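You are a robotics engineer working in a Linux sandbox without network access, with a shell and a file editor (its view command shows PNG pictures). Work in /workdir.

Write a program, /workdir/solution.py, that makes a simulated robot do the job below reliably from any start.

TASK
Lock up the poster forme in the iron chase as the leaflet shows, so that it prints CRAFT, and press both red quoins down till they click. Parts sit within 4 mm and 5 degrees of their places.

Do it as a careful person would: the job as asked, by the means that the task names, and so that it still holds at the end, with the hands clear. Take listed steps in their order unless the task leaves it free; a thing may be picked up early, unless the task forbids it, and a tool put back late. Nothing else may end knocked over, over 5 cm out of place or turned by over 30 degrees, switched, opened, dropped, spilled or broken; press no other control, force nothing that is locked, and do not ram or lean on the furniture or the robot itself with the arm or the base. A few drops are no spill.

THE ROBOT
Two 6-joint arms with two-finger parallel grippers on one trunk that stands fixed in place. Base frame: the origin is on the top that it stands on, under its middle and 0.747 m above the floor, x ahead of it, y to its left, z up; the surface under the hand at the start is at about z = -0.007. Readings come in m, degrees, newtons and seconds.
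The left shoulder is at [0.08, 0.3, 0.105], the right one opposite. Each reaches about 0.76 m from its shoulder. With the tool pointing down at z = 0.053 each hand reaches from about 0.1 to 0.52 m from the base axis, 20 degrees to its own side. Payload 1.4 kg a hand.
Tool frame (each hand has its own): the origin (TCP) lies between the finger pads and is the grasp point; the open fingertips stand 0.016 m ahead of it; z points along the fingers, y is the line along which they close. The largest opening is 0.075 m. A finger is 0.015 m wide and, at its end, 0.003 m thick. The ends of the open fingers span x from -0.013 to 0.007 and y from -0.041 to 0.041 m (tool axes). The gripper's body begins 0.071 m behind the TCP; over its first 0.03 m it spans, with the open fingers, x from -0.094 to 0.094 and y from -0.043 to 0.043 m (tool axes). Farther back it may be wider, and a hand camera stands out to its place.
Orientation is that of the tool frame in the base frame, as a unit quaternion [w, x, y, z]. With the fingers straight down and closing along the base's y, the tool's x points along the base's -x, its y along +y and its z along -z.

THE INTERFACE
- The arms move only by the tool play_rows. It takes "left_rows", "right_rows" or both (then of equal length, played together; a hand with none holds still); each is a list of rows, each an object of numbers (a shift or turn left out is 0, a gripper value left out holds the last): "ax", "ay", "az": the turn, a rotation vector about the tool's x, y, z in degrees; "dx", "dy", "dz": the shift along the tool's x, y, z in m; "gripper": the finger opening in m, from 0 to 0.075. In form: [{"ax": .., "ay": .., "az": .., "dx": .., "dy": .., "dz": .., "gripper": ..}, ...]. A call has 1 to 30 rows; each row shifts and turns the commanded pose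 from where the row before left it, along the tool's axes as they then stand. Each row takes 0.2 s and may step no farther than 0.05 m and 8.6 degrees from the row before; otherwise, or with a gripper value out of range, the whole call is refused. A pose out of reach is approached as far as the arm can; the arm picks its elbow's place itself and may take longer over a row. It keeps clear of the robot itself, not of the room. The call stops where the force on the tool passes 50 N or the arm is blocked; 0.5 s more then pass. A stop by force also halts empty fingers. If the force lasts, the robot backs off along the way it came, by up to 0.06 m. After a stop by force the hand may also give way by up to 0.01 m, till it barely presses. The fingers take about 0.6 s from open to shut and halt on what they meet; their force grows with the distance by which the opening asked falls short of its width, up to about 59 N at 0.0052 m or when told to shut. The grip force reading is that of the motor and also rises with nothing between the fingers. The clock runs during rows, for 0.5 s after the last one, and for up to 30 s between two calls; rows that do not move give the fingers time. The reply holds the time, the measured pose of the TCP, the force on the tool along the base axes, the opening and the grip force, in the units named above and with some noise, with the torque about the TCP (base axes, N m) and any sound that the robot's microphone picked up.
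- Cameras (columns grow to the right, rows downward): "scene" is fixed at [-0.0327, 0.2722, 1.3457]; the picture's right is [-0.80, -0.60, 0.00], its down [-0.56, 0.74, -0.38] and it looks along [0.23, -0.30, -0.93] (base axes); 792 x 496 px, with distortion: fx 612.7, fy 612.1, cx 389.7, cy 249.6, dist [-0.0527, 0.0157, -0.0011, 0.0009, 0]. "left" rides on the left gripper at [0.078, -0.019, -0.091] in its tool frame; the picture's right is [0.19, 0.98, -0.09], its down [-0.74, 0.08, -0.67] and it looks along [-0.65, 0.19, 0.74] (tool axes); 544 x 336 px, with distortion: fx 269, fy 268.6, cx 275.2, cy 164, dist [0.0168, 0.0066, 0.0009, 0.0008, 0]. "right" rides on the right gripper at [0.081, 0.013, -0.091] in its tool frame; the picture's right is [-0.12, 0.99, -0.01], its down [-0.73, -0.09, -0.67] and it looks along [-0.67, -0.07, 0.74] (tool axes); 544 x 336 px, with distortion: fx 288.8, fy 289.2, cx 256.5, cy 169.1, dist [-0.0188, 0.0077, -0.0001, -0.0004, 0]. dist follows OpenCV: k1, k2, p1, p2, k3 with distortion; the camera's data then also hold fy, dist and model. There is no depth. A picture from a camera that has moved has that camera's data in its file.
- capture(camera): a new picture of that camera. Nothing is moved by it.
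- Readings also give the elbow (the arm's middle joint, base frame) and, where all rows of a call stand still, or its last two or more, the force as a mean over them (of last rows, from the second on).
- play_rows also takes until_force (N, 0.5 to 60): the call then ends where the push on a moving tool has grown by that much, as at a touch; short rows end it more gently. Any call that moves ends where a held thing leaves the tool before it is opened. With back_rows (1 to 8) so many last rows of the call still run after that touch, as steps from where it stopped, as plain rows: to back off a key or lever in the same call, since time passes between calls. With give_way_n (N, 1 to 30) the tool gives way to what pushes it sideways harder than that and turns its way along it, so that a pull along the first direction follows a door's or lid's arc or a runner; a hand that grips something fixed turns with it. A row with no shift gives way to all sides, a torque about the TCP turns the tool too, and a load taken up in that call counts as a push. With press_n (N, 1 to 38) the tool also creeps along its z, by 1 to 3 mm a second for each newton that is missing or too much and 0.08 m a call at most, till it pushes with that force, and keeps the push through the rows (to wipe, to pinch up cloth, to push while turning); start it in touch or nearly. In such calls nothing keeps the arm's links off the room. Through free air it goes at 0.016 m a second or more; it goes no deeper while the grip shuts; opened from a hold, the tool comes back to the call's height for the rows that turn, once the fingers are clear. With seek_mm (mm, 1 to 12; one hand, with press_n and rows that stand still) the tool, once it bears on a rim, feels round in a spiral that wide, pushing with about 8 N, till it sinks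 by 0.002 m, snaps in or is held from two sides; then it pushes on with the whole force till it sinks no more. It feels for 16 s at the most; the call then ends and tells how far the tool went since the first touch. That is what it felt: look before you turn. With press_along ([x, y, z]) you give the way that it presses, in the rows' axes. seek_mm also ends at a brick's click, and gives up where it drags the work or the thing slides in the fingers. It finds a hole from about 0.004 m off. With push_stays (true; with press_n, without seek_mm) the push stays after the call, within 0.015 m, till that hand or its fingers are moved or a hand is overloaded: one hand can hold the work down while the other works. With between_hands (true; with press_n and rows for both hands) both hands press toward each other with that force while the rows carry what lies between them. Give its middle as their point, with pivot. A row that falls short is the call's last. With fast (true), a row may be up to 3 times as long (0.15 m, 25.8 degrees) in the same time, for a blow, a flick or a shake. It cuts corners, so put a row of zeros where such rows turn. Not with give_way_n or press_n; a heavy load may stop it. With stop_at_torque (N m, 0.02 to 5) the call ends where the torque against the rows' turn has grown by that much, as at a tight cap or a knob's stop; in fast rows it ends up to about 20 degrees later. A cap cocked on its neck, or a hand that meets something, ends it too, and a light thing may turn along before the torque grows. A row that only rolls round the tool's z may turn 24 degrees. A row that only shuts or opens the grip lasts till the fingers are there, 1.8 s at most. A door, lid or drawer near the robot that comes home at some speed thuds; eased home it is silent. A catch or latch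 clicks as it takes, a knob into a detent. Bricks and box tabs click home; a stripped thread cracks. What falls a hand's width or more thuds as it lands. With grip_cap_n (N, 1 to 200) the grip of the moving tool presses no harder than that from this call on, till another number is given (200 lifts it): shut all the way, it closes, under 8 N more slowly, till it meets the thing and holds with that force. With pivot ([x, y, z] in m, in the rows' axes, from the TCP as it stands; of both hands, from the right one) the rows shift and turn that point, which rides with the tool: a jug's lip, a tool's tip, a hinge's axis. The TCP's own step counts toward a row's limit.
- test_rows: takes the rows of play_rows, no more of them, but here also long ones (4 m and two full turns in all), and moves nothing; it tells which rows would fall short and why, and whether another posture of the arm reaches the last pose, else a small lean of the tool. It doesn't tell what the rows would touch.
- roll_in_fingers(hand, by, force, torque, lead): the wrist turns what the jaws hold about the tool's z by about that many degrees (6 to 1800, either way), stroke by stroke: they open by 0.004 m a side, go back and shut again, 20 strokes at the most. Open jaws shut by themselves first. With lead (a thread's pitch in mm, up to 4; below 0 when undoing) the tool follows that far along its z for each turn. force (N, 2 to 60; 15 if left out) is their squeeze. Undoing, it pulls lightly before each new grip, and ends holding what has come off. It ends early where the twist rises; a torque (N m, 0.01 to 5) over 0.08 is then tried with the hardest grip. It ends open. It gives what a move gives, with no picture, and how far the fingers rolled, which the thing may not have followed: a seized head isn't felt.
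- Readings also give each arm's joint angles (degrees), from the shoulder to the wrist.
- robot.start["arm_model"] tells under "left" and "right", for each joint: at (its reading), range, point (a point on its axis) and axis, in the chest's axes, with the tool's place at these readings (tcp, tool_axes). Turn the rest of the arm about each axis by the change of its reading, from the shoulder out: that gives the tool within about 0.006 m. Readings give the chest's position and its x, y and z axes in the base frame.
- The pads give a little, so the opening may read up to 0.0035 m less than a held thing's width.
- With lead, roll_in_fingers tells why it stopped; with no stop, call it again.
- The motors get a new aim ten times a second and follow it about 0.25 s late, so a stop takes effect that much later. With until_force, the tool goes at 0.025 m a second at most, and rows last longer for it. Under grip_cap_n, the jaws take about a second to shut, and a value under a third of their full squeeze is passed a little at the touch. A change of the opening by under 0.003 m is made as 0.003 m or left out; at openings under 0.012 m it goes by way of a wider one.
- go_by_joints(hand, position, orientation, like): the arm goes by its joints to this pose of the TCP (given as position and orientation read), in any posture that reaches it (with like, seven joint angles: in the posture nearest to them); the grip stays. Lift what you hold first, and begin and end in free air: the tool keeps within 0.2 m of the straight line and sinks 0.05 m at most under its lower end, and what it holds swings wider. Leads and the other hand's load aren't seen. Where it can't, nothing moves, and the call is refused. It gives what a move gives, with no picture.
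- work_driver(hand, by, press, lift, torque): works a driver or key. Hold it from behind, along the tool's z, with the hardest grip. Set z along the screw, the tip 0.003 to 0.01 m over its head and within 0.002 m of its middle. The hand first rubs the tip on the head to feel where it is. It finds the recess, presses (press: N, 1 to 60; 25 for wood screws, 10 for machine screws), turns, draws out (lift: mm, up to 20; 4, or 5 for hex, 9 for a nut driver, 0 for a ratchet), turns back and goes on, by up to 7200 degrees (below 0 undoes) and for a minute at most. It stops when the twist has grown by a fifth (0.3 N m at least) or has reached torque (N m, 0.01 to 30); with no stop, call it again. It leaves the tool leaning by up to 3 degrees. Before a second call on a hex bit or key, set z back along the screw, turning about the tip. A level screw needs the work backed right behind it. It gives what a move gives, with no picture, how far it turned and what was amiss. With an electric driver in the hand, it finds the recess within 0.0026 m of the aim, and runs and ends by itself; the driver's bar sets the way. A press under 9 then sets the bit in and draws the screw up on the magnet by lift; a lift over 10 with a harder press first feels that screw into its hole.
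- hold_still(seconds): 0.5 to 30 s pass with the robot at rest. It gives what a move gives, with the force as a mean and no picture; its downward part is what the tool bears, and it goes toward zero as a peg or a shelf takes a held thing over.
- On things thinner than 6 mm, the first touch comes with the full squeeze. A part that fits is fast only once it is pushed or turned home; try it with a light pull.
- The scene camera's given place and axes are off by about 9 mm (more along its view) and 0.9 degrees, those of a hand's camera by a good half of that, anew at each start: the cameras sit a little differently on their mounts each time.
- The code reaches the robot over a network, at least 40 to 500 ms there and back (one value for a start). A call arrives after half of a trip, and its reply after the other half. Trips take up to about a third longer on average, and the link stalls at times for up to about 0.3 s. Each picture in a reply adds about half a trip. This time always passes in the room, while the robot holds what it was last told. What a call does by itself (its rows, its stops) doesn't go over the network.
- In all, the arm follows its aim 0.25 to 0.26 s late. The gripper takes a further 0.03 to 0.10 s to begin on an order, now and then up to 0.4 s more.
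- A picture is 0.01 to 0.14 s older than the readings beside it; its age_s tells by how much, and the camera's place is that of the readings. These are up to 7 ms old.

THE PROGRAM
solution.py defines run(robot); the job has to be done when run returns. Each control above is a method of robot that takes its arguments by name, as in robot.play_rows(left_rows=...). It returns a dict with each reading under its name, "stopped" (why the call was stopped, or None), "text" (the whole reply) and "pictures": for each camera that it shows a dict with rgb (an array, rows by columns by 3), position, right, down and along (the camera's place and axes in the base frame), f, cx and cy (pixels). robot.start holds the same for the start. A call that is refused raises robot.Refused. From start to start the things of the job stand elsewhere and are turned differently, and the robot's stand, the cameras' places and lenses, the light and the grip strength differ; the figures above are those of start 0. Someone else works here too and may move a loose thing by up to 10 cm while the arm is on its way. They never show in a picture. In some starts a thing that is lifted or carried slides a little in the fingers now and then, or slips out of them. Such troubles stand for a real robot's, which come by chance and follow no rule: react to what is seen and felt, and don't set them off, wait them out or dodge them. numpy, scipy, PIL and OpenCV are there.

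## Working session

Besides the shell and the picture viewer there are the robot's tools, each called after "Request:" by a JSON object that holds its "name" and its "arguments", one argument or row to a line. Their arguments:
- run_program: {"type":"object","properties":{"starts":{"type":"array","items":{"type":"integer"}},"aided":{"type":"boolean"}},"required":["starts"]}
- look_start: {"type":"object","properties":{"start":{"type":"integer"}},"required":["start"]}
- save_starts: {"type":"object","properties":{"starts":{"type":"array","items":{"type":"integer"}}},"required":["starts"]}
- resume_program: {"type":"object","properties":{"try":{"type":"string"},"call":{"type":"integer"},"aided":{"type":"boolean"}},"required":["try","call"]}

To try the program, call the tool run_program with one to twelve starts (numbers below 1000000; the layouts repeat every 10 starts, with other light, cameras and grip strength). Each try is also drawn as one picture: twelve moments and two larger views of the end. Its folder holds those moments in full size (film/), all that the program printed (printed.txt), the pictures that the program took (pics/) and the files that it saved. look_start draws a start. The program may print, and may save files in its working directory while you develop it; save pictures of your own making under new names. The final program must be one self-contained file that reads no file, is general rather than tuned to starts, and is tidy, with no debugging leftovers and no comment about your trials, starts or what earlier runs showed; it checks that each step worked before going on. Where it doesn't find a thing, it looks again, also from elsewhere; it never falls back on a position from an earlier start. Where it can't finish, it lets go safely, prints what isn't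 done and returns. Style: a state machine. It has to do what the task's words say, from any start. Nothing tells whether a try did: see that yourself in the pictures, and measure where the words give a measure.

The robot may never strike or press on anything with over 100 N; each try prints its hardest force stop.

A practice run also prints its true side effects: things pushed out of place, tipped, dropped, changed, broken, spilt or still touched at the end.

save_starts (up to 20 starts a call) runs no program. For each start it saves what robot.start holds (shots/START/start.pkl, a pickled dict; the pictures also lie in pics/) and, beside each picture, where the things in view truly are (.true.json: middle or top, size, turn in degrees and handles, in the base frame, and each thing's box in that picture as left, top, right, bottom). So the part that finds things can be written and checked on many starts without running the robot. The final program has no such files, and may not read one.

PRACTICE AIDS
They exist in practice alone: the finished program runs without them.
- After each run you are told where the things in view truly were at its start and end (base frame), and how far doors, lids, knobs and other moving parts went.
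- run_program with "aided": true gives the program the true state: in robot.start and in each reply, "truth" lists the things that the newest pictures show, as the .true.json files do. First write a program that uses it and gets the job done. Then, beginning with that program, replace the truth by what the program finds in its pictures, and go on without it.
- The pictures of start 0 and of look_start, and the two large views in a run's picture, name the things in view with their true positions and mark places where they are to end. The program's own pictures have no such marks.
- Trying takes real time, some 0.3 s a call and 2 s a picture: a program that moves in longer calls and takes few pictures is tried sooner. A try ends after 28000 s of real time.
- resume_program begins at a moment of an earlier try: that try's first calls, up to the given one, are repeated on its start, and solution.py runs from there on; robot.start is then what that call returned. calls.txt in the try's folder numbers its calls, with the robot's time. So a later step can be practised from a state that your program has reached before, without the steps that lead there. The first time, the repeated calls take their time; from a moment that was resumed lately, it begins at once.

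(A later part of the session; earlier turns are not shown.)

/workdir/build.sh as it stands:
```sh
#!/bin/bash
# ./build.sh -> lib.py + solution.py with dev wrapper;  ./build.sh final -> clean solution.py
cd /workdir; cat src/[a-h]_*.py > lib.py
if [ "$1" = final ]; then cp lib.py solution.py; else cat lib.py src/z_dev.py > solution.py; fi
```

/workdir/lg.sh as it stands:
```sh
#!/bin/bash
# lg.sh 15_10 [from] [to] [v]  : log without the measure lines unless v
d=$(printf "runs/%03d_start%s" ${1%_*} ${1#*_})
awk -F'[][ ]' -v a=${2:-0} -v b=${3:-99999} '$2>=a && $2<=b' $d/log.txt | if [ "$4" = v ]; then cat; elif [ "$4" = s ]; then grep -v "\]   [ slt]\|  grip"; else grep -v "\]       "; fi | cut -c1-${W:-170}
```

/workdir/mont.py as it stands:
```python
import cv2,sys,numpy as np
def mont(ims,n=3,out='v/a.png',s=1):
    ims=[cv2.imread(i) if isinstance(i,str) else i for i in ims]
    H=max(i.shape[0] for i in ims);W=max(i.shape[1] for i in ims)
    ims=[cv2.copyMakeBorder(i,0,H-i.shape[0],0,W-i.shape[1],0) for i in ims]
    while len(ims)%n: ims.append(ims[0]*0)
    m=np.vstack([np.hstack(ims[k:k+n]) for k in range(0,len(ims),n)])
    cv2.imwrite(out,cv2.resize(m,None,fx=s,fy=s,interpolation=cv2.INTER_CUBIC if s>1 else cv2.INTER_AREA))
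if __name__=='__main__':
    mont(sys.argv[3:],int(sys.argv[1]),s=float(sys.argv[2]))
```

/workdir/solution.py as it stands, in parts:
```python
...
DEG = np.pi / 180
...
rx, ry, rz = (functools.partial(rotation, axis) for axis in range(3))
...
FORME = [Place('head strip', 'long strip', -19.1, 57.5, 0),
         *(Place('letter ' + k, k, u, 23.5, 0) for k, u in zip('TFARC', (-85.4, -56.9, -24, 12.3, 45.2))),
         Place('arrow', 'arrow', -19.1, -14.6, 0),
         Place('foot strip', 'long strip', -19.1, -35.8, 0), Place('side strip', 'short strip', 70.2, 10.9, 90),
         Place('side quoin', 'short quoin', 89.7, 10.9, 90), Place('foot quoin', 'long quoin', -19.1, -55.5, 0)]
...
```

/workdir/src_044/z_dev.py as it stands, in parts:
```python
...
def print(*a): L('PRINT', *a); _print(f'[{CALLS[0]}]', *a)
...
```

Request:
{"name": "run_program", "arguments": {
  "starts": [300,301,302,303,304,305,306,307,308,309]
}}

```text
start 300: the program ran to its end; ended at 956 s after 584 calls; force stops 0; side effects: none; picture: runs/044_start300/film.png
truly, at the start (base frame, m): iron chase middle [0.3, -0.091, 0.001], turned -86.0 degrees; wooden t letter middle [0.451, 0.082, 0.005], turned 70.0 degrees; wooden f letter middle [0.058, 0.151, 0.005], turned 25.0 degrees; wooden a letter middle [0.255, 0.108, 0.005], turned -56.0 degrees; wooden r letter middle [0.424, -0.132, 0.005], turned -162.0 degrees; wooden c letter middle [0.31, 0.162, 0.005], turned 84.0 degrees; wooden arrow block middle [0.269, -0.256, 0.005], turned -7.0 degrees; long furniture strip middle [0.289, -0.348, 0.001], turned 4.0 degrees; short furniture strip middle [0.426, -0.423, 0.001], turned -120.0 degrees; long wedge quoin middle [0.153, -0.009, 0.004], turned 70.0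 degrees; short wedge quoin middle [0.153, 0.115, 0.004], turned -31.0 degrees; wooden k letter middle [0.387, 0.303, 0.005], turned -68.0 degrees; wooden e letter middle [0.36, 0.231, 0.006], turned -111.0 degrees; cardboard core middle [0.327, -0.574, 0.126], turned 11.0 degrees; tub middle [0.644, -0.452, 0.057], turned -110.0 degrees; poster forme leaflet middle [0.622, -0.086, 0.126], turned -92.0 degrees
truly, at the end (base frame, m): iron chase middle [0.302, -0.09, 0.001], turned -86.0 degrees; wooden t letter middle [0.319, -0.006, 0.008], turned -86.0 degrees; wooden f letter middle [0.32, -0.033, 0.008], turned -86.0 degrees; wooden a letter middle [0.323, -0.065, 0.008], turned -86.0 degrees; wooden r letter middle [0.325, -0.1, 0.008], turned -86.0 degrees; wooden c letter middle [0.327, -0.131, 0.008], turned -86.0 degrees; wooden arrow block middle [0.286, -0.072, 0.008], turned -86.0 degrees; long furniture strip middle [0.266, -0.074, 0.005], turned 94.0 degrees; long furniture strip middle [0.356, -0.067, 0.005], turned 94.0 degrees; short furniture strip middle [0.316, -0.156, 0.005], turned -176.0 degrees; long wedge quoin middle [0.247, -0.075, 0.008], turned 94.0 degrees; short wedge quoin middle [0.318, -0.175, 0.008], turned -86.0 degrees; cardboard core middle [0.327, -0.574, 0.126], turned 11.0 degrees; wooden k letter middle [0.387, 0.303, 0.005], turned -68.0 degrees; wooden e letter middle [0.36, 0.231, 0.006], turned -111.0 degrees; chemical bottle middle [0.457, -0.616, 0.1], turned -164.0 degrees
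The forme is locked up.

start 301: the program ran to its end; ended at 1048 s after 566 calls; force stops 0; side effects: none; picture: runs/044_start301/film.png
truly, at the start (base frame, m): iron chase middle [0.287, -0.169, -0.002], turned -89.0 degrees; wooden t letter middle [0.243, 0.064, 0.001], turned 113.0 degrees; wooden f letter middle [0.094, -0.105, 0.001], turned -145.0 degrees; wooden a letter middle [0.126, 0.041, 0.001], turned 82.0 degrees; wooden r letter middle [0.116, 0.17, 0.001], turned 23.0 degrees; wooden c letter middle [0.379, 0.021, 0.001], turned 177.0 degrees; wooden arrow block middle [0.327, -0.317, 0.001], turned 179.0 degrees; long furniture strip middle [0.127, -0.58, -0.002], turned 19.0 degrees; long furniture strip middle [0.285, -0.407, -0.002], turned 7.0 degrees; short furniture strip middle [0.318, -0.476, -0.002], turned 0.0 degrees; long wedge quoin middle [0.169, -0.364, 0.001], turned 82.0 degrees; short wedge quoin middle [0.046, 0.089, 0.001], turned 31.0 degrees; wooden k letter middle [0.413, 0.161, 0.001], turned -120.0 degrees; wooden e letter middle [0.32, 0.128, 0.002], turned -102.0 degrees; poster forme leaflet middle [0.576, -0.119, 0.123], turned -86.0 degrees; developer tank middle [0.352, -0.71, 0.055], turned -4.0 degrees
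truly, at the end (base frame, m): iron chase middle [0.292, -0.167, -0.002], turned -89.0 degrees; wooden t letter middle [0.313, -0.084, 0.005], turned -89.0 degrees; wooden f letter middle [0.314, -0.112, 0.005], turned -89.0 degrees; wooden a letter middle [0.315, -0.143, 0.005], turned -89.0 degrees; wooden r letter middle [0.316, -0.179, 0.005], turned -89.0 degrees; wooden c letter middle [0.316, -0.21, 0.005], turned -89.0 degrees; wooden arrow block middle [0.278, -0.149, 0.005], turned -89.0 degrees; long furniture strip middle [0.257, -0.15, 0.002], turned -89.0 degrees; long furniture strip middle [0.348, -0.147, 0.002], turned 91.0 degrees; short furniture strip middle [0.304, -0.236, 0.002], turned 1.0 degrees; long wedge quoin middle [0.238, -0.15, 0.005], turned -89.0 degrees; short wedge quoin middle [0.305, -0.254, 0.005], turned -89.0 degrees; developer tank middle [0.352, -0.71, 0.055], turned -4.0 degrees; cardboard core middle [0.018, -0.739, 0.135], turned 144.0 degrees
PICK: the right hand is held up
PICK: the long quoin is not where it was
The forme is locked up.

start 302: the program ran to its end; ended at 1037 s after 525 calls; force stops 0; side effects: none; picture: runs/044_start302/film.png
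truly, at the start (base frame, m): iron chase middle [0.3, 0.137, 0.002], turned -112.0 degrees; wooden t letter middle [0.453, 0.539, 0.006], turned -85.0 degrees; wooden f letter middle [0.382, 0.321, 0.006], turned 103.0 degrees; wooden a letter middle [0.175, 0.228, 0.006], turned -117.0 degrees; wooden r letter middle [0.115, 0.158, 0.006], turned -51.0 degrees; wooden c letter middle [0.274, 0.4, 0.006], turned 36.0 degrees; wooden arrow block middle [0.337, -0.05, 0.006], turned -11.0 degrees; long furniture strip middle [0.335, -0.122, 0.002], turned 11.0 degrees; long furniture strip middle [0.151, -0.042, 0.002], turned 80.0 degrees; short furniture strip middle [0.236, -0.291, 0.002], turned -101.0 degrees; long wedge quoin middle [0.445, 0.094, 0.005], turned -59.0 degrees; short wedge quoin middle [0.279, 0.326, 0.005], turned 73.0 degrees; wooden k letter middle [0.426, 0.39, 0.005], turned -114.0 degrees; wooden e letter middle [0.351, 0.42, 0.008], turned 63.0 degrees; poster forme leaflet middle [0.606, 0.005, 0.127], turned -98.0 degrees
truly, at the end (base frame, m): iron chase middle [0.3, 0.137, 0.002], turned -112.0 degrees; wooden t letter middle [0.353, 0.205, 0.01], turned -112.0 degrees; wooden f letter middle [0.343, 0.179, 0.01], turned -112.0 degrees; wooden a letter middle [0.33, 0.15, 0.01], turned -112.0 degrees; wooden r letter middle [0.317, 0.117, 0.01], turned -112.0 degrees; wooden c letter middle [0.305, 0.088, 0.01], turned -112.0 degrees; wooden arrow block middle [0.294, 0.159, 0.01], turned -112.0 degrees; long furniture strip middle [0.275, 0.167, 0.006], turned -112.0 degrees; long furniture strip middle [0.359, 0.133, 0.006], turned -112.0 degrees; short furniture strip middle [0.284, 0.07, 0.006], turned 158.0 degrees;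 long wedge quoin middle [0.257, 0.174, 0.009], turned -112.0 degrees; short wedge quoin middle [0.277, 0.053, 0.009], turned -112.0 degrees; wooden e letter middle [0.351, 0.42, 0.008], turned 63.0 degrees; wooden k letter middle [0.426, 0.39, 0.005], turned -114.0 degrees
The forme is locked up.

start 303: the program ran to its end; ended at 964 s after 555 calls; force stops 0; side effects: none; picture: runs/044_start303/film.png
truly, at the start (base frame, m): iron chase middle [0.292, 0.066, -0.001], turned -81.0 degrees; wooden t letter middle [0.156, 0.286, 0.003], turned 36.0 degrees; wooden f letter middle [0.312, 0.245, 0.003], turned -47.0 degrees; wooden a letter middle [0.189, 0.454, 0.003], turned 9.0 degrees; wooden r letter middle [0.323, 0.315, 0.003], turned -85.0 degrees; wooden c letter middle [0.078, 0.158, 0.003], turned -165.0 degrees; wooden arrow block middle [0.376, -0.067, 0.003], turned 5.0 degrees; long furniture strip middle [0.389, -0.148, -0.001], turned 8.0 degrees; long furniture strip middle [0.198, -0.177, -0.001], turned -13.0 degrees; short furniture strip middle [0.466, -0.281, -0.001], turned 35.0 degrees; long wedge quoin middle [0.457, 0.163, 0.002], turned -103.0 degrees; short wedge quoin middle [0.219, 0.299, 0.002], turned 0.0 degrees; cardboard core middle [0.528, -0.419, 0.137], turned -123.0 degrees; wooden k letter middle [0.44, 0.431, 0.003], turned -108.0 degrees; wooden e letter middle [0.285, 0.411, 0.018], turned -122.0 degrees; poster forme leaflet middle [0.618, 0.136, 0.124], turned -96.0 degrees
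truly, at the end (base frame, m): iron chase middle [0.293, 0.068, -0.001], turned -81.0 degrees; wooden t letter middle [0.303, 0.151, 0.006], turned -81.0 degrees; wooden f letter middle [0.307, 0.125, 0.006], turned -81.0 degrees; wooden a letter middle [0.312, 0.094, 0.006], turned -81.0 degrees; wooden r letter middle [0.317, 0.06, 0.006], turned -81.0 degrees; wooden c letter middle [0.322, 0.029, 0.006], turned -81.0 degrees; wooden arrow block middle [0.277, 0.083, 0.006], turned -81.0 degrees; long furniture strip middle [0.345, 0.094, 0.003], turned 99.0 degrees; long furniture strip middle [0.257, 0.08, 0.003], turned 99.0 degrees; short furniture strip middle [0.314, 0.003, 0.003], turned 9.0 degrees; long wedge quoin middle [0.238, 0.077, 0.006], turned -81.0 degrees; short wedge quoin middle [0.317, -0.015, 0.006], turned -81.0 degrees; wooden e letter middle [0.285, 0.411, 0.018], turned -122.0 degrees; tub middle [0.271, 0.601, 0.056], turned -173.0 degrees; cardboard core middle [0.528, -0.419, 0.137], turned -123.0 degrees; wooden k letter middle [0.44, 0.431, 0.003], turned -108.0 degrees
SET: the long quoin has shifted in the fingers
The forme is locked up.

start 304: the program ran to its end; ended at 781 s after 511 calls; force stops 0; side effects: none; picture: runs/044_start304/film.png
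truly, at the start (base frame, m): iron chase middle [0.32, 0.145, 0.001], turned -78.0 degrees; wooden t letter middle [0.163, 0.259, 0.005], turned -166.0 degrees; wooden f letter middle [0.122, 0.532, 0.005], turned 31.0 degrees; wooden a letter middle [0.282, 0.405, 0.005], turned -112.0 degrees; wooden r letter middle [0.455, 0.304, 0.005], turned 161.0 degrees; wooden c letter middle [0.303, 0.337, 0.005], turned 32.0 degrees; wooden arrow block middle [0.486, -0.089, 0.005], turned -77.0 degrees; long furniture strip middle [0.234, -0.022, 0.001], turned 167.0 degrees; long furniture strip middle [0.301, -0.093, 0.001], turned 164.0 degrees; short furniture strip middle [0.149, -0.175, 0.001], turned 117.0 degrees; long wedge quoin middle [0.475, 0.171, 0.004], turned 114.0 degrees; short wedge quoin middle [0.36, 0.602, 0.004], turned -120.0 degrees; wooden k letter middle [0.477, 0.442, 0.012], turned 121.0 degrees; wooden e letter middle [0.315, 0.5, 0.006], turned -59.0 degrees; oil can middle [0.662, -0.313, 0.087], turned -139.0 degrees; poster forme leaflet middle [0.634, 0.136, 0.126], turned -94.0 degrees
truly, at the end (base frame, m): iron chase middle [0.32, 0.145, 0.001], turned -79.0 degrees; wooden t letter middle [0.326, 0.229, 0.009], turned -79.0 degrees; wooden f letter middle [0.331, 0.203, 0.009], turned -79.0 degrees; wooden a letter middle [0.338, 0.172, 0.009], turned -79.0 degrees; wooden r letter middle [0.344, 0.138, 0.009], turned -79.0 degrees; wooden c letter middle [0.35, 0.108, 0.009], turned -79.0 degrees; wooden arrow block middle [0.303, 0.16, 0.009], turned -79.0 degrees; long furniture strip middle [0.37, 0.174, 0.005], turned 101.0 degrees; long furniture strip middle [0.283, 0.156, 0.005], turned 101.0 degrees; short furniture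 strip middle [0.343, 0.082, 0.005], turned 11.0 degrees; long wedge quoin middle [0.265, 0.152, 0.008], turned 101.0 degrees; short wedge quoin middle [0.347, 0.064, 0.008], turned 102.0 degrees; wooden e letter middle [0.315, 0.5, 0.006], turned -59.0 degrees; cardboard core middle [0.006, 0.647, 0.139], turned -43.0 degrees; wooden k letter middle [0.477, 0.442, 0.012], turned 121.0 degrees
PICK: the long strip is not where it was
The forme is locked up.

start 305: the program ran to its end; ended at 1119 s after 649 calls; force stops 0; side effects: none; picture: runs/044_start305/film.png
truly, at the start (base frame, m): iron chase middle [0.292, -0.171, 0.001], turned -93.0 degrees; wooden t letter middle [0.52, -0.033, 0.005], turned -86.0 degrees; wooden f letter middle [0.369, 0.055, 0.005], turned 30.0 degrees; wooden a letter middle [0.199, 0.158, 0.005], turned 86.0 degrees; wooden r letter middle [0.296, 0.237, 0.005], turned -166.0 degrees; wooden c letter middle [0.189, 0.046, 0.005], turned -31.0 degrees; wooden arrow block middle [0.345, -0.363, 0.005], turned 8.0 degrees; long furniture strip middle [0.141, -0.179, 0.001], turned 82.0 degrees; long furniture strip middle [0.326, -0.501, 0.001], turned -121.0 degrees; short furniture strip middle [0.105, -0.52, 0.001], turned -75.0 degrees; long wedge quoin middle [0.419, -0.193, 0.004], turned -94.0 degrees; short wedge quoin middle [0.434, -0.037, 0.004], turned -174.0 degrees; poster forme leaflet middle [0.567, -0.31, 0.126], turned -95.0 degrees; wooden e letter middle [0.334, 0.117, 0.006], turned -58.0 degrees; wooden k letter middle [0.468, 0.099, 0.005], turned -144.0 degrees; developer tank middle [0.677, 0.073, 0.058], turned 129.0 degrees
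truly, at the end (base frame, m): iron chase middle [0.292, -0.171, 0.001], turned -93.0 degrees; wooden t letter middle [0.322, -0.084, 0.009], turned -93.0 degrees; wooden f letter middle [0.32, -0.113, 0.009], turned -93.0 degrees; wooden a letter middle [0.318, -0.148, 0.009], turned -93.0 degrees; wooden r letter middle [0.316, -0.186, 0.009], turned -93.0 degrees; wooden c letter middle [0.314, -0.22, 0.009], turned -93.0 degrees; wooden arrow block middle [0.278, -0.151, 0.009], turned -93.0 degrees; long furniture strip middle [0.256, -0.149, 0.006], turned 87.0 degrees; long furniture strip middle [0.353, -0.155, 0.006], turned 87.0 degrees; short furniture strip middle [0.298, -0.245, 0.006], turned -3.0 degrees; long wedge quoin middle [0.235, -0.148, 0.009], turned -93.0 degrees; short wedge quoin middle [0.297, -0.266, 0.009], turned 87.0 degrees; poster forme leaflet middle [0.567, -0.31, 0.126], turned -95.0 degrees; wooden e letter middle [0.334, 0.117, 0.006], turned -58.0 degrees
PICK: the R is not where it was
PICK: the left arm stopped: stopped in row 8 (left hand): the held thing left the tool; the commanded pose is now the measured one
RECOVER: the R is not where it was
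The forme is locked up.

start 306: the program ran to its end; ended at 1015 s after 597 calls; force stops 0; side effects: none; picture: runs/044_start306/film.png
truly, at the start (base frame, m): iron chase middle [0.304, -0.168, -0.002], turned -81.0 degrees; wooden t letter middle [0.167, 0.001, 0.002], turned 108.0 degrees; wooden f letter middle [0.181, -0.248, 0.002], turned -140.0 degrees; wooden r letter middle [0.103, 0.097, 0.002], turned 76.0 degrees; wooden c letter middle [0.466, 0.121, 0.002], turned 36.0 degrees; wooden arrow block middle [0.218, -0.41, 0.002], turned -155.0 degrees; long furniture strip middle [0.335, -0.502, -0.002], turned 6.0 degrees; long furniture strip middle [0.259, -0.462, -0.002], turned 12.0 degrees; short furniture strip middle [0.347, -0.608, -0.002], turned -139.0 degrees; long wedge quoin middle [0.094, -0.143, 0.001], turned 72.0 degrees; short wedge quoin middle [0.201, 0.069, 0.001], turned -71.0 degrees; wooden k letter middle [0.392, 0.101, 0.002], turned -53.0 degrees; wooden e letter middle [0.246, 0.153, 0.002], turned -61.0 degrees
truly, at the end (base frame, m): iron chase middle [0.304, -0.168, -0.002], turned -81.0 degrees; wooden t letter middle [0.313, -0.082, 0.006], turned -81.0 degrees; wooden f letter middle [0.318, -0.109, 0.006], turned -81.0 degrees; wooden a letter middle [0.323, -0.141, 0.006], turned -81.0 degrees; wooden r letter middle [0.329, -0.176, 0.006], turned -81.0 degrees; wooden c letter middle [0.334, -0.208, 0.006], turned -81.0 degrees; wooden arrow block middle [0.287, -0.152, 0.006], turned -81.0 degrees; long furniture strip middle [0.356, -0.14, 0.002], turned 99.0 degrees; long furniture strip middle [0.266, -0.155, 0.002], turned 99.0 degrees; short furniture strip middle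 [0.325, -0.234, 0.002], turned -171.0 degrees; long wedge quoin middle [0.247, -0.159, 0.006], turned -81.0 degrees; short wedge quoin middle [0.328, -0.253, 0.006], turned -81.0 degrees; wooden e letter middle [0.246, 0.153, 0.002], turned -61.0 degrees; poster forme leaflet middle [0.557, -0.274, 0.123], turned -92.0 degrees; wooden k letter middle [0.392, 0.101, 0.002], turned -53.0 degrees
PICK: the right arm stopped: stopped in row 8 (right hand): the held thing left the tool; the commanded pose is now the measured one
RECOVER: the F is not where it was
PICK: the arrow is not where it was
The forme is locked up.

start 307: the program ran to its end; ended at 929 s after 543 calls; force stops 0; side effects: none; picture: runs/044_start307/film.png
truly, at the start (base frame, m): iron chase middle [0.326, 0.219, 0.003], turned -97.0 degrees; wooden t letter middle [0.163, 0.467, 0.007], turned -104.0 degrees; wooden f letter middle [0.336, 0.432, 0.007], turned -177.0 degrees; wooden a letter middle [0.162, 0.241, 0.007], turned 20.0 degrees; wooden r letter middle [0.192, 0.371, 0.007], turned -161.0 degrees; wooden arrow block middle [0.305, 0.074, 0.007], turned -8.0 degrees; long furniture strip middle [0.264, -0.008, 0.003], turned 17.0 degrees; long furniture strip middle [0.463, 0.333, 0.003], turned -68.0 degrees; short furniture strip middle [0.366, -0.184, 0.003], turned 146.0 degrees; long wedge quoin middle [0.38, -0.066, 0.006], turned -62.0 degrees; short wedge quoin middle [0.19, 0.135, 0.006], turned 59.0 degrees; tub middle [0.566, -0.279, 0.06], turned -160.0 degrees; wooden k letter middle [0.463, 0.491, 0.015], turned 115.0 degrees; poster forme leaflet middle [0.612, 0.166, 0.128], turned -96.0 degrees; wooden e letter middle [0.308, 0.515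, 0.006], turned -50.0 degrees; developer tank middle [0.566, 0.573, 0.061], turned 59.0 degrees
truly, at the end (base frame, m): iron chase middle [0.328, 0.223, 0.003], turned -97.0 degrees; wooden t letter middle [0.361, 0.301, 0.011], turned -97.0 degrees; wooden f letter middle [0.358, 0.274, 0.011], turned -97.0 degrees; wooden a letter middle [0.354, 0.243, 0.011], turned -97.0 degrees; wooden r letter middle [0.349, 0.208, 0.011], turned -97.0 degrees; wooden c letter middle [0.346, 0.177, 0.011], turned -97.0 degrees; wooden arrow block middle [0.317, 0.243, 0.011], turned -97.0 degrees; long furniture strip middle [0.385, 0.234, 0.007], turned -97.0 degrees; long furniture strip middle [0.296, 0.245, 0.007], turned 83.0 degrees; short furniture strip middle [0.33, 0.155, 0.007], turned 173.0 degrees; long wedge quoin middle [0.277, 0.247, 0.01], turned -97.0 degrees; short wedge quoin middle [0.328, 0.136, 0.01], turned -97.0 degrees; wooden e letter middle [0.308, 0.515, 0.006], turned -50.0 degrees; wooden k letter middle [0.463, 0.491, 0.015], turned 115.0 degrees; cardboard core middle [0.31, 0.74, 0.141], turned -172.0 degrees; tub middle [0.566, -0.279, 0.06], turned -160.0 degrees
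PICK: the T is not where it was
The forme is locked up.

start 308: the program ran to its end; ended at 1010 s after 610 calls; force stops 0; side effects: none; picture: runs/044_start308/film.png
truly, at the start (base frame, m): 
truly, at the end (base frame, m): 
PICK: the A is not where it was
The forme is locked up.

start 309: the program ran to its end; ended at 1033 s after 542 calls; force stops 0; side effects: none; picture: runs/044_start309/film.png
truly, at the start (base frame, m): iron chase middle [0.23, 0.178, 0.003], turned -78.0 degrees; wooden t letter middle [0.284, 0.481, 0.007], turned 37.0 degrees; wooden f letter middle [0.39, 0.325, 0.007], turned -104.0 degrees; wooden a letter middle [0.445, 0.267, 0.007], turned -28.0 degrees; wooden r letter middle [0.369, 0.153, 0.007], turned 97.0 degrees; wooden arrow block middle [0.349, -0.03, 0.007], turned -41.0 degrees; long furniture strip middle [0.127, -0.036, 0.003], turned -159.0 degrees; long furniture strip middle [0.337, -0.133, 0.003], turned -71.0 degrees; short furniture strip middle [0.201, -0.159, 0.003], turned 43.0 degrees; long wedge quoin middle [0.292, 0.363, 0.006], turned -139.0 degrees; short wedge quoin middle [0.377, 0.518, 0.006], turned -143.0 degrees; wooden k letter middle [0.441, 0.408, 0.007], turned -88.0 degrees; wooden e letter middle [0.355, 0.457, 0.007], turned -109.0 degrees; oil can middle [0.602, 0.469, 0.089], turned 42.0 degrees; poster forme leaflet middle [0.607, 0.033, 0.128], turned -93.0 degrees; developer tank middle [0.088, 0.614, 0.061], turned 125.0 degrees
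truly, at the end (base frame, m): iron chase middle [0.23, 0.178, 0.003], turned -78.0 degrees; wooden t letter middle [0.235, 0.26, 0.01], turned -78.0 degrees; wooden f letter middle [0.241, 0.234, 0.01], turned -78.0 degrees; wooden a letter middle [0.247, 0.205, 0.01], turned -78.0 degrees; wooden r letter middle [0.254, 0.172, 0.01], turned -78.0 degrees; wooden c letter middle [0.26, 0.142, 0.01], turned -78.0 degrees; wooden arrow block middle [0.213, 0.193, 0.01], turned -78.0 degrees; long furniture strip middle [0.279, 0.207, 0.007], turned 102.0 degrees; long furniture strip middle [0.194, 0.189, 0.007], turned -78.0 degrees; short furniture strip middle [0.253, 0.117, 0.007], turned 12.0 degrees; long wedge quoin middle [0.176, 0.185, 0.01], turned 102.0 degrees; short wedge quoin middle [0.257, 0.099, 0.01], turned 102.0 degrees; wooden e letter middle [0.355, 0.457, 0.007], turned -109.0 degrees; wooden k letter middle [0.441, 0.408, 0.007], turned -88.0 degrees; developer tank middle [0.088, 0.614, 0.061], turned 125.0 degrees
SET: the long quoin has shifted in the fingers
The forme is locked up.
```

```bash
cd /workdir; export OMP_NUM_THREADS=1; cp solution.py final_044.py; cat > t35.py <<'E'
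from dv import *
# chase, T F A R C arrow head foot side, long quoin, short quoin (mm)
D={300:(.959,-86,"302 -90 319 -6 320 -33 323 -65 325 -100 327 -131 286 -72 356 -67 266 -74 316 -156 247 -75 318 -175"),
301:(.963,-89,"292 -167 313 -84 314 -112 315 -143 316 -179 316 -210 278 -149 348 -147 257 -150 304 -236 238 -150 305 -254"),
302:(.963,-112,"300 137 353 205 343 179 330 150 317 117 305 88 294 159 359 133 275 167 284 70 257 174 277 53"),
303:(.949,-81,"293 68 303 151 307 125 312 94 317 60 322 29 277 83 345 94 257 80 314 3 238 77 317 -15"),
304:(.94,-79,"320 145 326 229 331 203 338 172 344 138 350 108 303 160 370 174 283 156 343 82 265 152 347 64"),
305:(1.043,-93,"292 -171 322 -84 320 -113 318 -148 316 -186 314 -220 278 -151 353 -155 256 -149 298 -245 235 -148 297 -266"),
306:(.973,-81,"304 -168 313 -82 318 -109 323 -141 329 -176 334 -208 287 -152 356 -140 266 -155 325 -234 247 -159 328 -253"),
307:(.953,-97,"328 223 361 301 358 274 354 243 349 208 346 177 317 243 385 234 296 245 330 155 277 247 328 136"),
309:(.921,-78,"230 178 235 260 241 234 247 205 254 172 260 142 213 193 279 207 194 189 253 117 176 185 257 99")}
order=[1,2,3,4,5,6,0,7,8,10,9]
for s,(k,yaw,t) in D.items():
    P=np.array(t.split(),float).reshape(-1,2);L=(P[1:]-P[0])@rz(yaw*DEG)[:2,:2]
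    e=np.linalg.norm(L-np.array([(FORME[i].u,FORME[i].v) for i in order])*k,axis=1);print(s,e.round(1),'max',e.max().round(1))
ims=[]
for s in range(300,310):
    f=sorted(glob.glob(f'runs/044_start{s}/pics/*.png'))[-1];im=cv2.imread(f);cv2.putText(im,f'{s} {f.split("/")[-1]}',(4,18),0,.6,(0,255,0),2);ims.append(im)
mont(ims,3,'v/a.png')
E
python3 t35.py; ls runs/044_start308/film | tail -4
```

```text
300 [0.8 1.2 0.5 0.4 0.8 1.  0.9 0.5 1.2 0.8 0.4] max 1.2
301 [0.4 0.4 0.9 1.3 0.6 0.4 1.2 0.8 1.6 0.5 1.3] max 1.6
302 [1.2 1.5 0.4 0.7 0.4 0.4 0.8 0.1 0.6 0.3 0.4] max 1.5
303 [0.8 0.5 0.5 0.2 0.3 0.9 1.  0.7 0.9 0.7 0.7] max 1.0
304 [1.1 1.4 0.9 0.2 0.5 0.1 1.1 0.6 0.4 0.8 0.9] max 1.4
305 [1.1 0.4 0.7 0.9 0.6 0.7 0.8 0.3 1.5 0.2 1.8] max 1.8
306 [0.7 0.7 0.4 0.6 0.6 0.1 1.  0.7 0.3 1.2 0.5] max 1.2
307 [0.9 1.2 1.  0.7 1.1 0.6 0.6 0.4 0.4 0.9 0.9] max 1.2
309 [0.6 0.8 1.  0.7 0.3 0.6 1.2 0.7 0.3 0.5 0.3] max 1.2
08_617s.png
09_812s.png
10_904s.png
11_1010s.png
```

View /workdir/v/a.png

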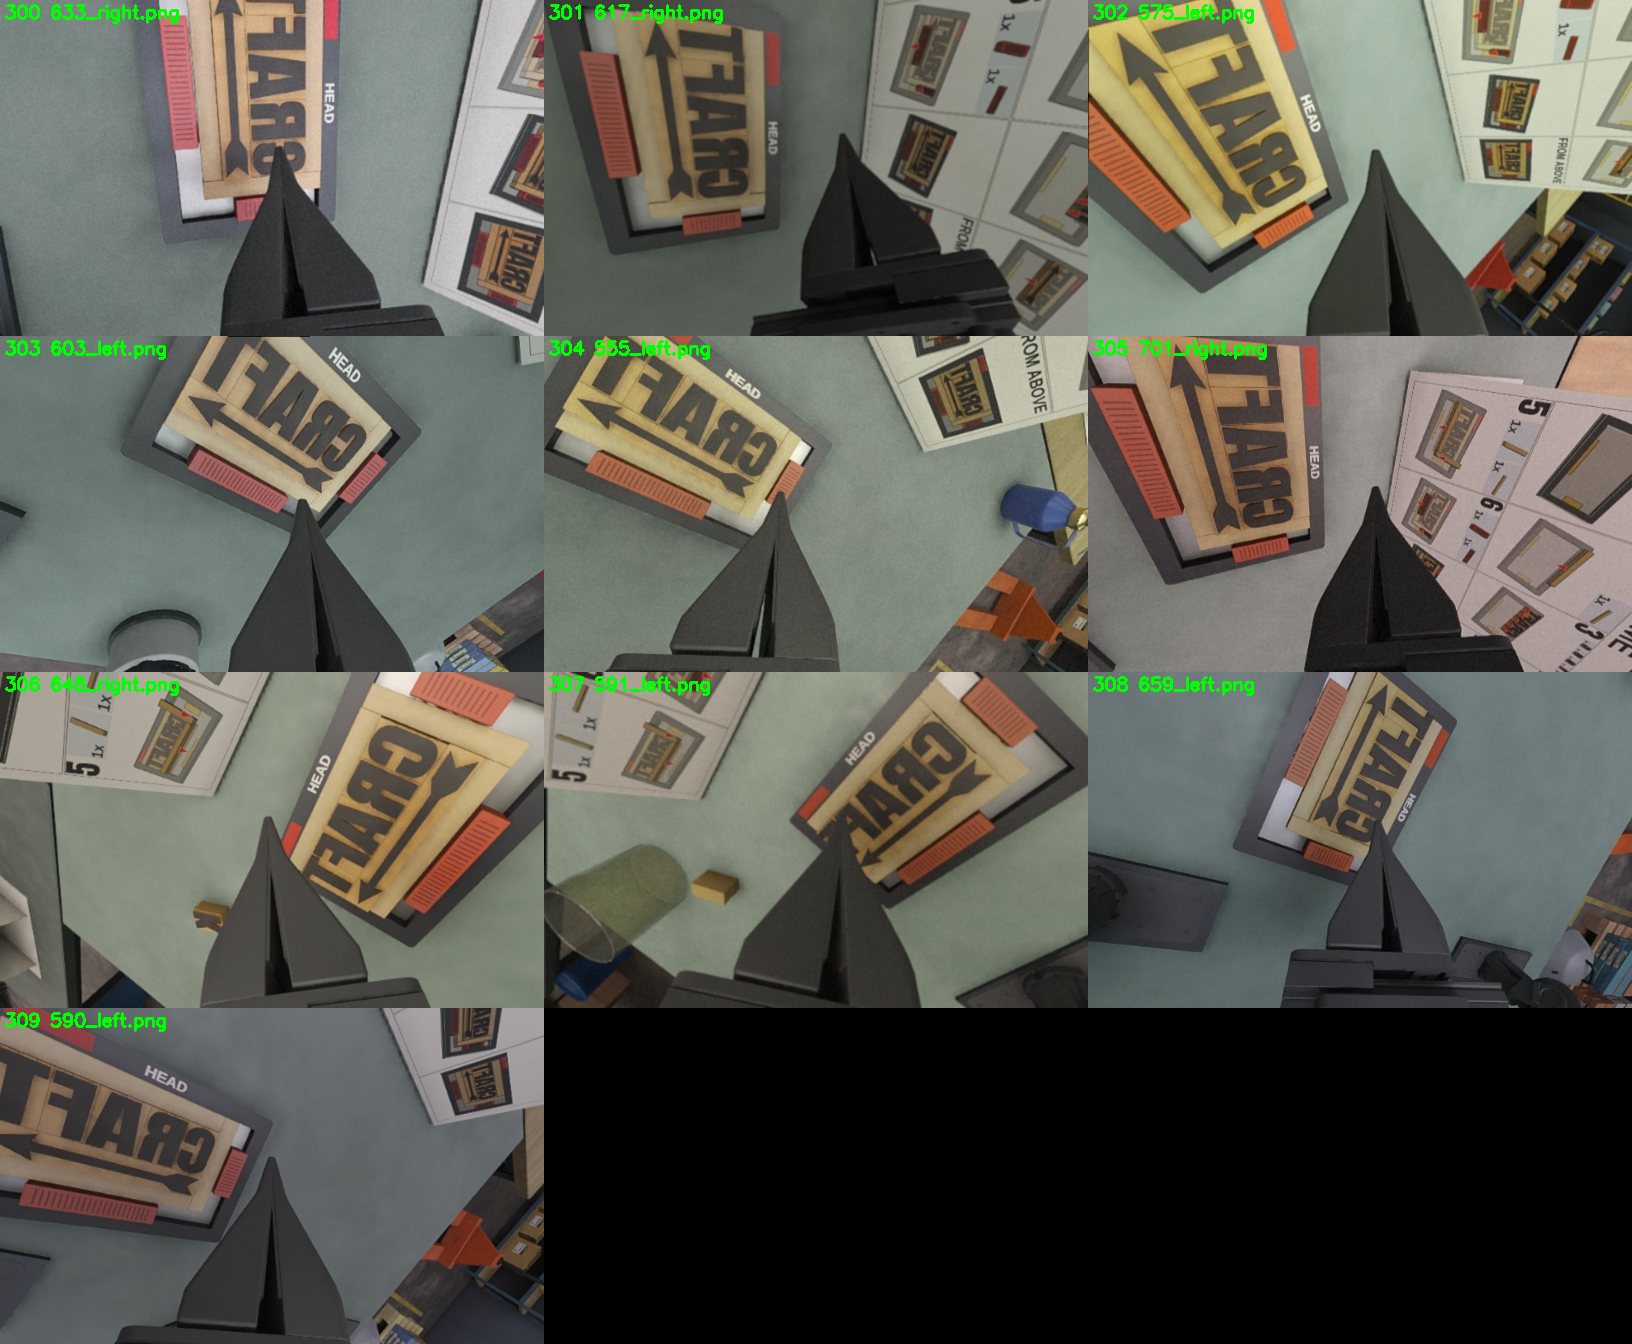

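View /workdir/runs/044_start308/film.png

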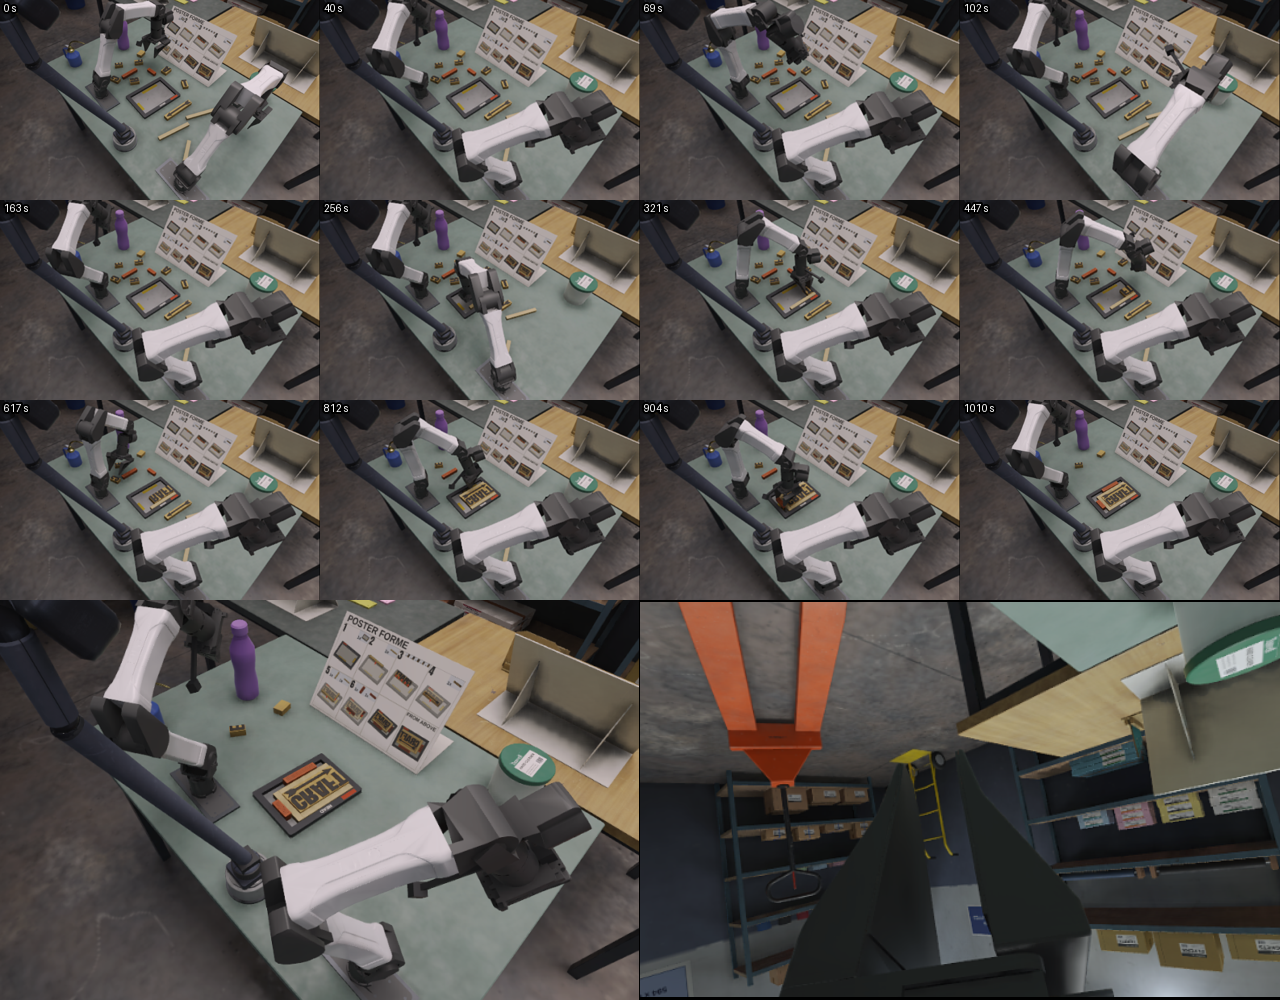

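```bash
cd /workdir; ./build.sh
```

```text
(no output)
```

Request:
{"name": "run_program", "arguments": {
  "starts": [301,303,309],
  "aided": true
}}

```text
start 301: the program ran to its end; ended at 1031 s after 560 calls; force stops 0; side effects: none; picture: runs/045_start301/film.png
truly, at the start (base frame, m): iron chase middle [0.287, -0.169, -0.002], turned -89.0 degrees; wooden t letter middle [0.243, 0.064, 0.001], turned 113.0 degrees; wooden f letter middle [0.094, -0.105, 0.001], turned -145.0 degrees; wooden a letter middle [0.126, 0.041, 0.001], turned 82.0 degrees; wooden r letter middle [0.116, 0.17, 0.001], turned 23.0 degrees; wooden c letter middle [0.379, 0.021, 0.001], turned 177.0 degrees; wooden arrow block middle [0.327, -0.317, 0.001], turned 179.0 degrees; long furniture strip middle [0.127, -0.58, -0.002], turned 19.0 degrees; long furniture strip middle [0.285, -0.407, -0.002], turned 7.0 degrees; short furniture strip middle [0.318, -0.476, -0.002], turned 0.0 degrees; long wedge quoin middle [0.169, -0.364, 0.001], turned 82.0 degrees; short wedge quoin middle [0.046, 0.089, 0.001], turned 31.0 degrees; wooden k letter middle [0.413, 0.161, 0.001], turned -120.0 degrees; wooden e letter middle [0.32, 0.128, 0.002], turned -102.0 degrees; poster forme leaflet middle [0.576, -0.119, 0.123], turned -86.0 degrees; developer tank middle [0.352, -0.71, 0.055], turned -4.0 degrees
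truly, at the end (base frame, m): iron chase middle [0.292, -0.166, -0.002], turned -89.0 degrees; wooden t letter middle [0.313, -0.083, 0.005], turned -89.0 degrees; wooden f letter middle [0.314, -0.111, 0.005], turned -89.0 degrees; wooden a letter middle [0.314, -0.143, 0.005], turned -89.0 degrees; wooden r letter middle [0.315, -0.178, 0.005], turned -89.0 degrees; wooden c letter middle [0.316, -0.21, 0.005], turned -89.0 degrees; wooden arrow block middle [0.277, -0.148, 0.005], turned -89.0 degrees; long furniture strip middle [0.256, -0.149, 0.002], turned -89.0 degrees; long furniture strip middle [0.347, -0.147, 0.002], turned 91.0 degrees; short furniture strip middle [0.304, -0.235, 0.002], turned 2.0 degrees; long wedge quoin middle [0.237, -0.149, 0.005], turned -89.0 degrees; short wedge quoin middle [0.304, -0.253, 0.005], turned -89.0 degrees; developer tank middle [0.352, -0.71, 0.055], turned -4.0 degrees; cardboard core middle [0.018, -0.739, 0.135], turned 144.0 degrees
[458] PICK: the right hand is held up
[558] The forme is locked up.
calls 560 looks 123 t 1031 cpu 100 scale 0.964 clicked 2

start 303: the program ran to its end; ended at 977 s after 562 calls; force stops 0; side effects: none; picture: runs/045_start303/film.png
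truly, at the start (base frame, m): iron chase middle [0.292, 0.066, -0.001], turned -81.0 degrees; wooden t letter middle [0.156, 0.286, 0.003], turned 36.0 degrees; wooden f letter middle [0.312, 0.245, 0.003], turned -47.0 degrees; wooden a letter middle [0.189, 0.454, 0.003], turned 9.0 degrees; wooden r letter middle [0.323, 0.315, 0.003], turned -85.0 degrees; wooden c letter middle [0.078, 0.158, 0.003], turned -165.0 degrees; wooden arrow block middle [0.376, -0.067, 0.003], turned 5.0 degrees; long furniture strip middle [0.389, -0.148, -0.001], turned 8.0 degrees; long furniture strip middle [0.198, -0.177, -0.001], turned -13.0 degrees; short furniture strip middle [0.466, -0.281, -0.001], turned 35.0 degrees; long wedge quoin middle [0.457, 0.163, 0.002], turned -103.0 degrees; short wedge quoin middle [0.219, 0.299, 0.002], turned 0.0 degrees; cardboard core middle [0.528, -0.419, 0.137], turned -123.0 degrees; wooden k letter middle [0.44, 0.431, 0.003], turned -108.0 degrees; wooden e letter middle [0.285, 0.411, 0.018], turned -122.0 degrees; poster forme leaflet middle [0.618, 0.136, 0.124], turned -96.0 degrees
truly, at the end (base frame, m): iron chase middle [0.294, 0.068, -0.001], turned -81.0 degrees; wooden t letter middle [0.303, 0.151, 0.006], turned -81.0 degrees; wooden f letter middle [0.307, 0.125, 0.006], turned -81.0 degrees; wooden a letter middle [0.312, 0.094, 0.006], turned -81.0 degrees; wooden r letter middle [0.318, 0.06, 0.006], turned -81.0 degrees; wooden c letter middle [0.323, 0.029, 0.006], turned -81.0 degrees; wooden arrow block middle [0.277, 0.083, 0.006], turned -81.0 degrees; long furniture strip middle [0.257, 0.08, 0.003], turned 99.0 degrees; long furniture strip middle [0.345, 0.095, 0.003], turned 99.0 degrees; short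 furniture strip middle [0.315, 0.003, 0.003], turned 10.0 degrees; long wedge quoin middle [0.238, 0.077, 0.006], turned -81.0 degrees; short wedge quoin middle [0.317, -0.015, 0.006], turned -81.0 degrees; wooden e letter middle [0.285, 0.411, 0.018], turned -122.0 degrees; tub middle [0.271, 0.601, 0.056], turned -173.0 degrees; cardboard core middle [0.528, -0.419, 0.137], turned -123.0 degrees; wooden k letter middle [0.44, 0.431, 0.003], turned -108.0 degrees
[305] PICK: the C is not where it was
[559] The forme is locked up.
calls 562 looks 124 t 977 cpu 119 scale 0.948 clicked 2

start 309: the program ran to its end; ended at 985 s after 519 calls; force stops 0; side effects: none; picture: runs/045_start309/film.png
truly, at the start (base frame, m): iron chase middle [0.23, 0.178, 0.003], turned -78.0 degrees; wooden t letter middle [0.284, 0.481, 0.007], turned 37.0 degrees; wooden f letter middle [0.39, 0.325, 0.007], turned -104.0 degrees; wooden a letter middle [0.445, 0.267, 0.007], turned -28.0 degrees; wooden r letter middle [0.369, 0.153, 0.007], turned 97.0 degrees; wooden arrow block middle [0.349, -0.03, 0.007], turned -41.0 degrees; long furniture strip middle [0.127, -0.036, 0.003], turned -159.0 degrees; long furniture strip middle [0.337, -0.133, 0.003], turned -71.0 degrees; short furniture strip middle [0.201, -0.159, 0.003], turned 43.0 degrees; long wedge quoin middle [0.292, 0.363, 0.006], turned -139.0 degrees; short wedge quoin middle [0.377, 0.518, 0.006], turned -143.0 degrees; wooden k letter middle [0.441, 0.408, 0.007], turned -88.0 degrees; wooden e letter middle [0.355, 0.457, 0.007], turned -109.0 degrees; oil can middle [0.602, 0.469, 0.089], turned 42.0 degrees; poster forme leaflet middle [0.607, 0.033, 0.128], turned -93.0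 degrees; developer tank middle [0.088, 0.614, 0.061], turned 125.0 degrees
truly, at the end (base frame, m): iron chase middle [0.23, 0.178, 0.003], turned -78.0 degrees; wooden t letter middle [0.235, 0.26, 0.01], turned -78.0 degrees; wooden f letter middle [0.241, 0.234, 0.01], turned -78.0 degrees; wooden a letter middle [0.247, 0.205, 0.01], turned -78.0 degrees; wooden r letter middle [0.254, 0.172, 0.01], turned -78.0 degrees; wooden c letter middle [0.26, 0.142, 0.01], turned -78.0 degrees; wooden arrow block middle [0.213, 0.193, 0.01], turned -78.0 degrees; long furniture strip middle [0.279, 0.207, 0.007], turned 102.0 degrees; long furniture strip middle [0.194, 0.189, 0.007], turned -78.0 degrees; short furniture strip middle [0.253, 0.117, 0.007], turned 12.0 degrees; long wedge quoin middle [0.176, 0.185, 0.01], turned 102.0 degrees; short wedge quoin middle [0.257, 0.099, 0.01], turned 103.0 degrees; wooden e letter middle [0.355, 0.457, 0.007], turned -109.0 degrees; wooden k letter middle [0.441, 0.408, 0.007], turned -88.0 degrees; developer tank middle [0.088, 0.614, 0.061], turned 125.0 degrees
[516] The forme is locked up.
calls 519 looks 122 t 985 cpu 102 scale 0.920 clicked 2
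```

```bash
cd /workdir; ./build.sh final; cmp solution.py final_044.py && echo restored
```

```text
restored
```

```bash
cd /workdir; export OMP_NUM_THREADS=1; W=150 ./lg.sh 45_301 440 478 | head -30; for s in 303 309; do echo == $s; grep "quoin held" runs/045_start$s/log.txt | cut -c1-130; done
```

```text
[443 828s]   slide n=6 miss 1.5/1.5 (-1.0 -0.9 -0.4) z (27.4) F [-1.4, -1.3, 0.5]
[444 830s]   slide n=1 miss 0.6/inf (-0.3 0.3 0.3) z (29.0) F [0.2, 0.0, -0.8]
[445 832s]   slide n=1 miss 1.3/inf (-0.1 -0.4 -1.2) z (74.3) F [-0.6, 1.0, -1.0]
[446 832s]   look #103 right (295.7 -248.2 73.1) <3.8 2.2 116.4 57.5 79.6 3.7>
[446 832s]   => side strip (0.5 -0.2 -0.0)<-0.0> true (0.5 0.3) 0 z4 t0
[448 832s] PICK side quoin cpu 90
[448 832s]   grasp right w 53.7 cost 3.4 tilt 16 at (38.8 88.8 0.1) 
[450 838s]   travel right (41.1 90.1 73.9) err (1.2 0.8 2.3)
[451 838s]   look #104 right (42.5 90.8 76.1) <83.5 42.0 63.6 79.9 76.6 51.6>
[452 841s]   slide n=1 miss 2.6/3.0 (0.5 0.3 2.5) z (48.9) F [1.2, 1.1, 0.6]
[453 841s]   look #105 right (41.6 90.9 51.5) <83.6 42.6 68.3 74.7 76.6 51.7>
[454 843s]   ! play_rows None {'right hand out of reach, approached as far as the arm can': "row 3 (row 3: the arm would meet the robot's body; short 
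[458 850s] PRINT PICK: the right hand is held up
[458 850s] RECOVER side quoin cpu 91
[459 852s]   slide n=1 miss 2.4/inf (-0.4 -0.4 -2.3) z (86.2) F [0.3, 0.1, -0.7]
[461 852s] PICK side quoin cpu 92
[461 852s]   grasp right w 19.0 cost 4.2 tilt 16 at (38.1 89.1 0.1) 
[463 859s]   travel right (41.3 84.1 73.0) err (0.2 -1.2 -0.9)
[464 859s]   look #106 right (41.7 83.0 72.6) <93.6 20.3 92.8 48.2 81.8 -26.1>
[465 862s]   slide n=1 miss 1.2/3.0 (-1.1 -0.2 0.4) z (48.0) F [-0.3, -0.4, 0.0]
[466 862s]   look #107 right (39.7 84.6 48.6) <94.0 21.6 96.5 42.8 81.9 -26.1>
[467 864s]   slide n=1 miss 0.9/1.5 (-0.2 0.1 0.9) z (28.0) F [-0.6, 0.0, 0.6]
[468 866s]   grip (0.0 18.5)
[469 868s]   slide n=1 miss 3.2/inf (0.2 -1.7 -2.7) z (72.8) F [0.8, 0.3, 0.3]
[469 868s] SET side quoin cpu 92
[471 875s]   travel right (293.7 -250.6 81.3) err (1.1 0.9 1.8)
[472 875s]   look #108 right (295.2 -249.5 83.4) <11.1 -13.3 126.5 47.0 91.9 10.2>
[473 878s]   slide n=1 miss 1.1/2.0 (-0.9 -0.4 -0.5) z (51.7) F [-0.5, -0.1, 0.0]
[474 878s]   look #109 right (292.5 -251.4 51.1) <11.2 -12.2 133.3 39.2 92.6 10.8>
[477 884s]   slide n=3 miss 0.9/1.0 (-0.6 -0.4 -0.6) z (49.8) F [0.9, 0.5, 0.4]
== 303
[490 850s]       short quoin held sup 0.99 n 79 mis 0.00 res 0.37 d (0.1 0.3 0.8) <-0.3 -0.2 0.3>
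[492 853s]       short quoin held sup 1.00 n 77 mis 0.01 res 0.34 d (-0.0 -0.2 0.2) <-0.4 0.1 -0.2>
[510 882s]       long quoin held sup 0.90 n 114 mis 0.00 res 0.41 d (-1.7 -4.7 -6.9) <-0.5 -0.3 -0.2>
[512 885s]       long quoin held sup 0.92 n 139 mis 0.00 res 0.42 d (0.5 0.4 1.3) <-0.8 -0.3 0.2>
== 309
[436 830s]       short quoin held sup 0.99 n 91 mis 0.00 res 0.39 d (0.2 0.1 -0.2) <-0.4 -0.2 -0.3>
[438 833s]       short quoin held sup 0.97 n 105 mis 0.02 res 0.43 d (-0.0 -0.1 -0.1) <-0.2 -0.0 0.0>
[457 867s]       long quoin held sup 0.93 n 102 mis 0.00 res 0.35 d (-0.2 -0.1 0.4) <0.5 -0.1 -0.5>
[459 871s]       long quoin held sup 0.76 n 103 mis 0.00 res 0.43 d (-0.2 -0.1 0.1) <-0.1 0.5 0.0>
```

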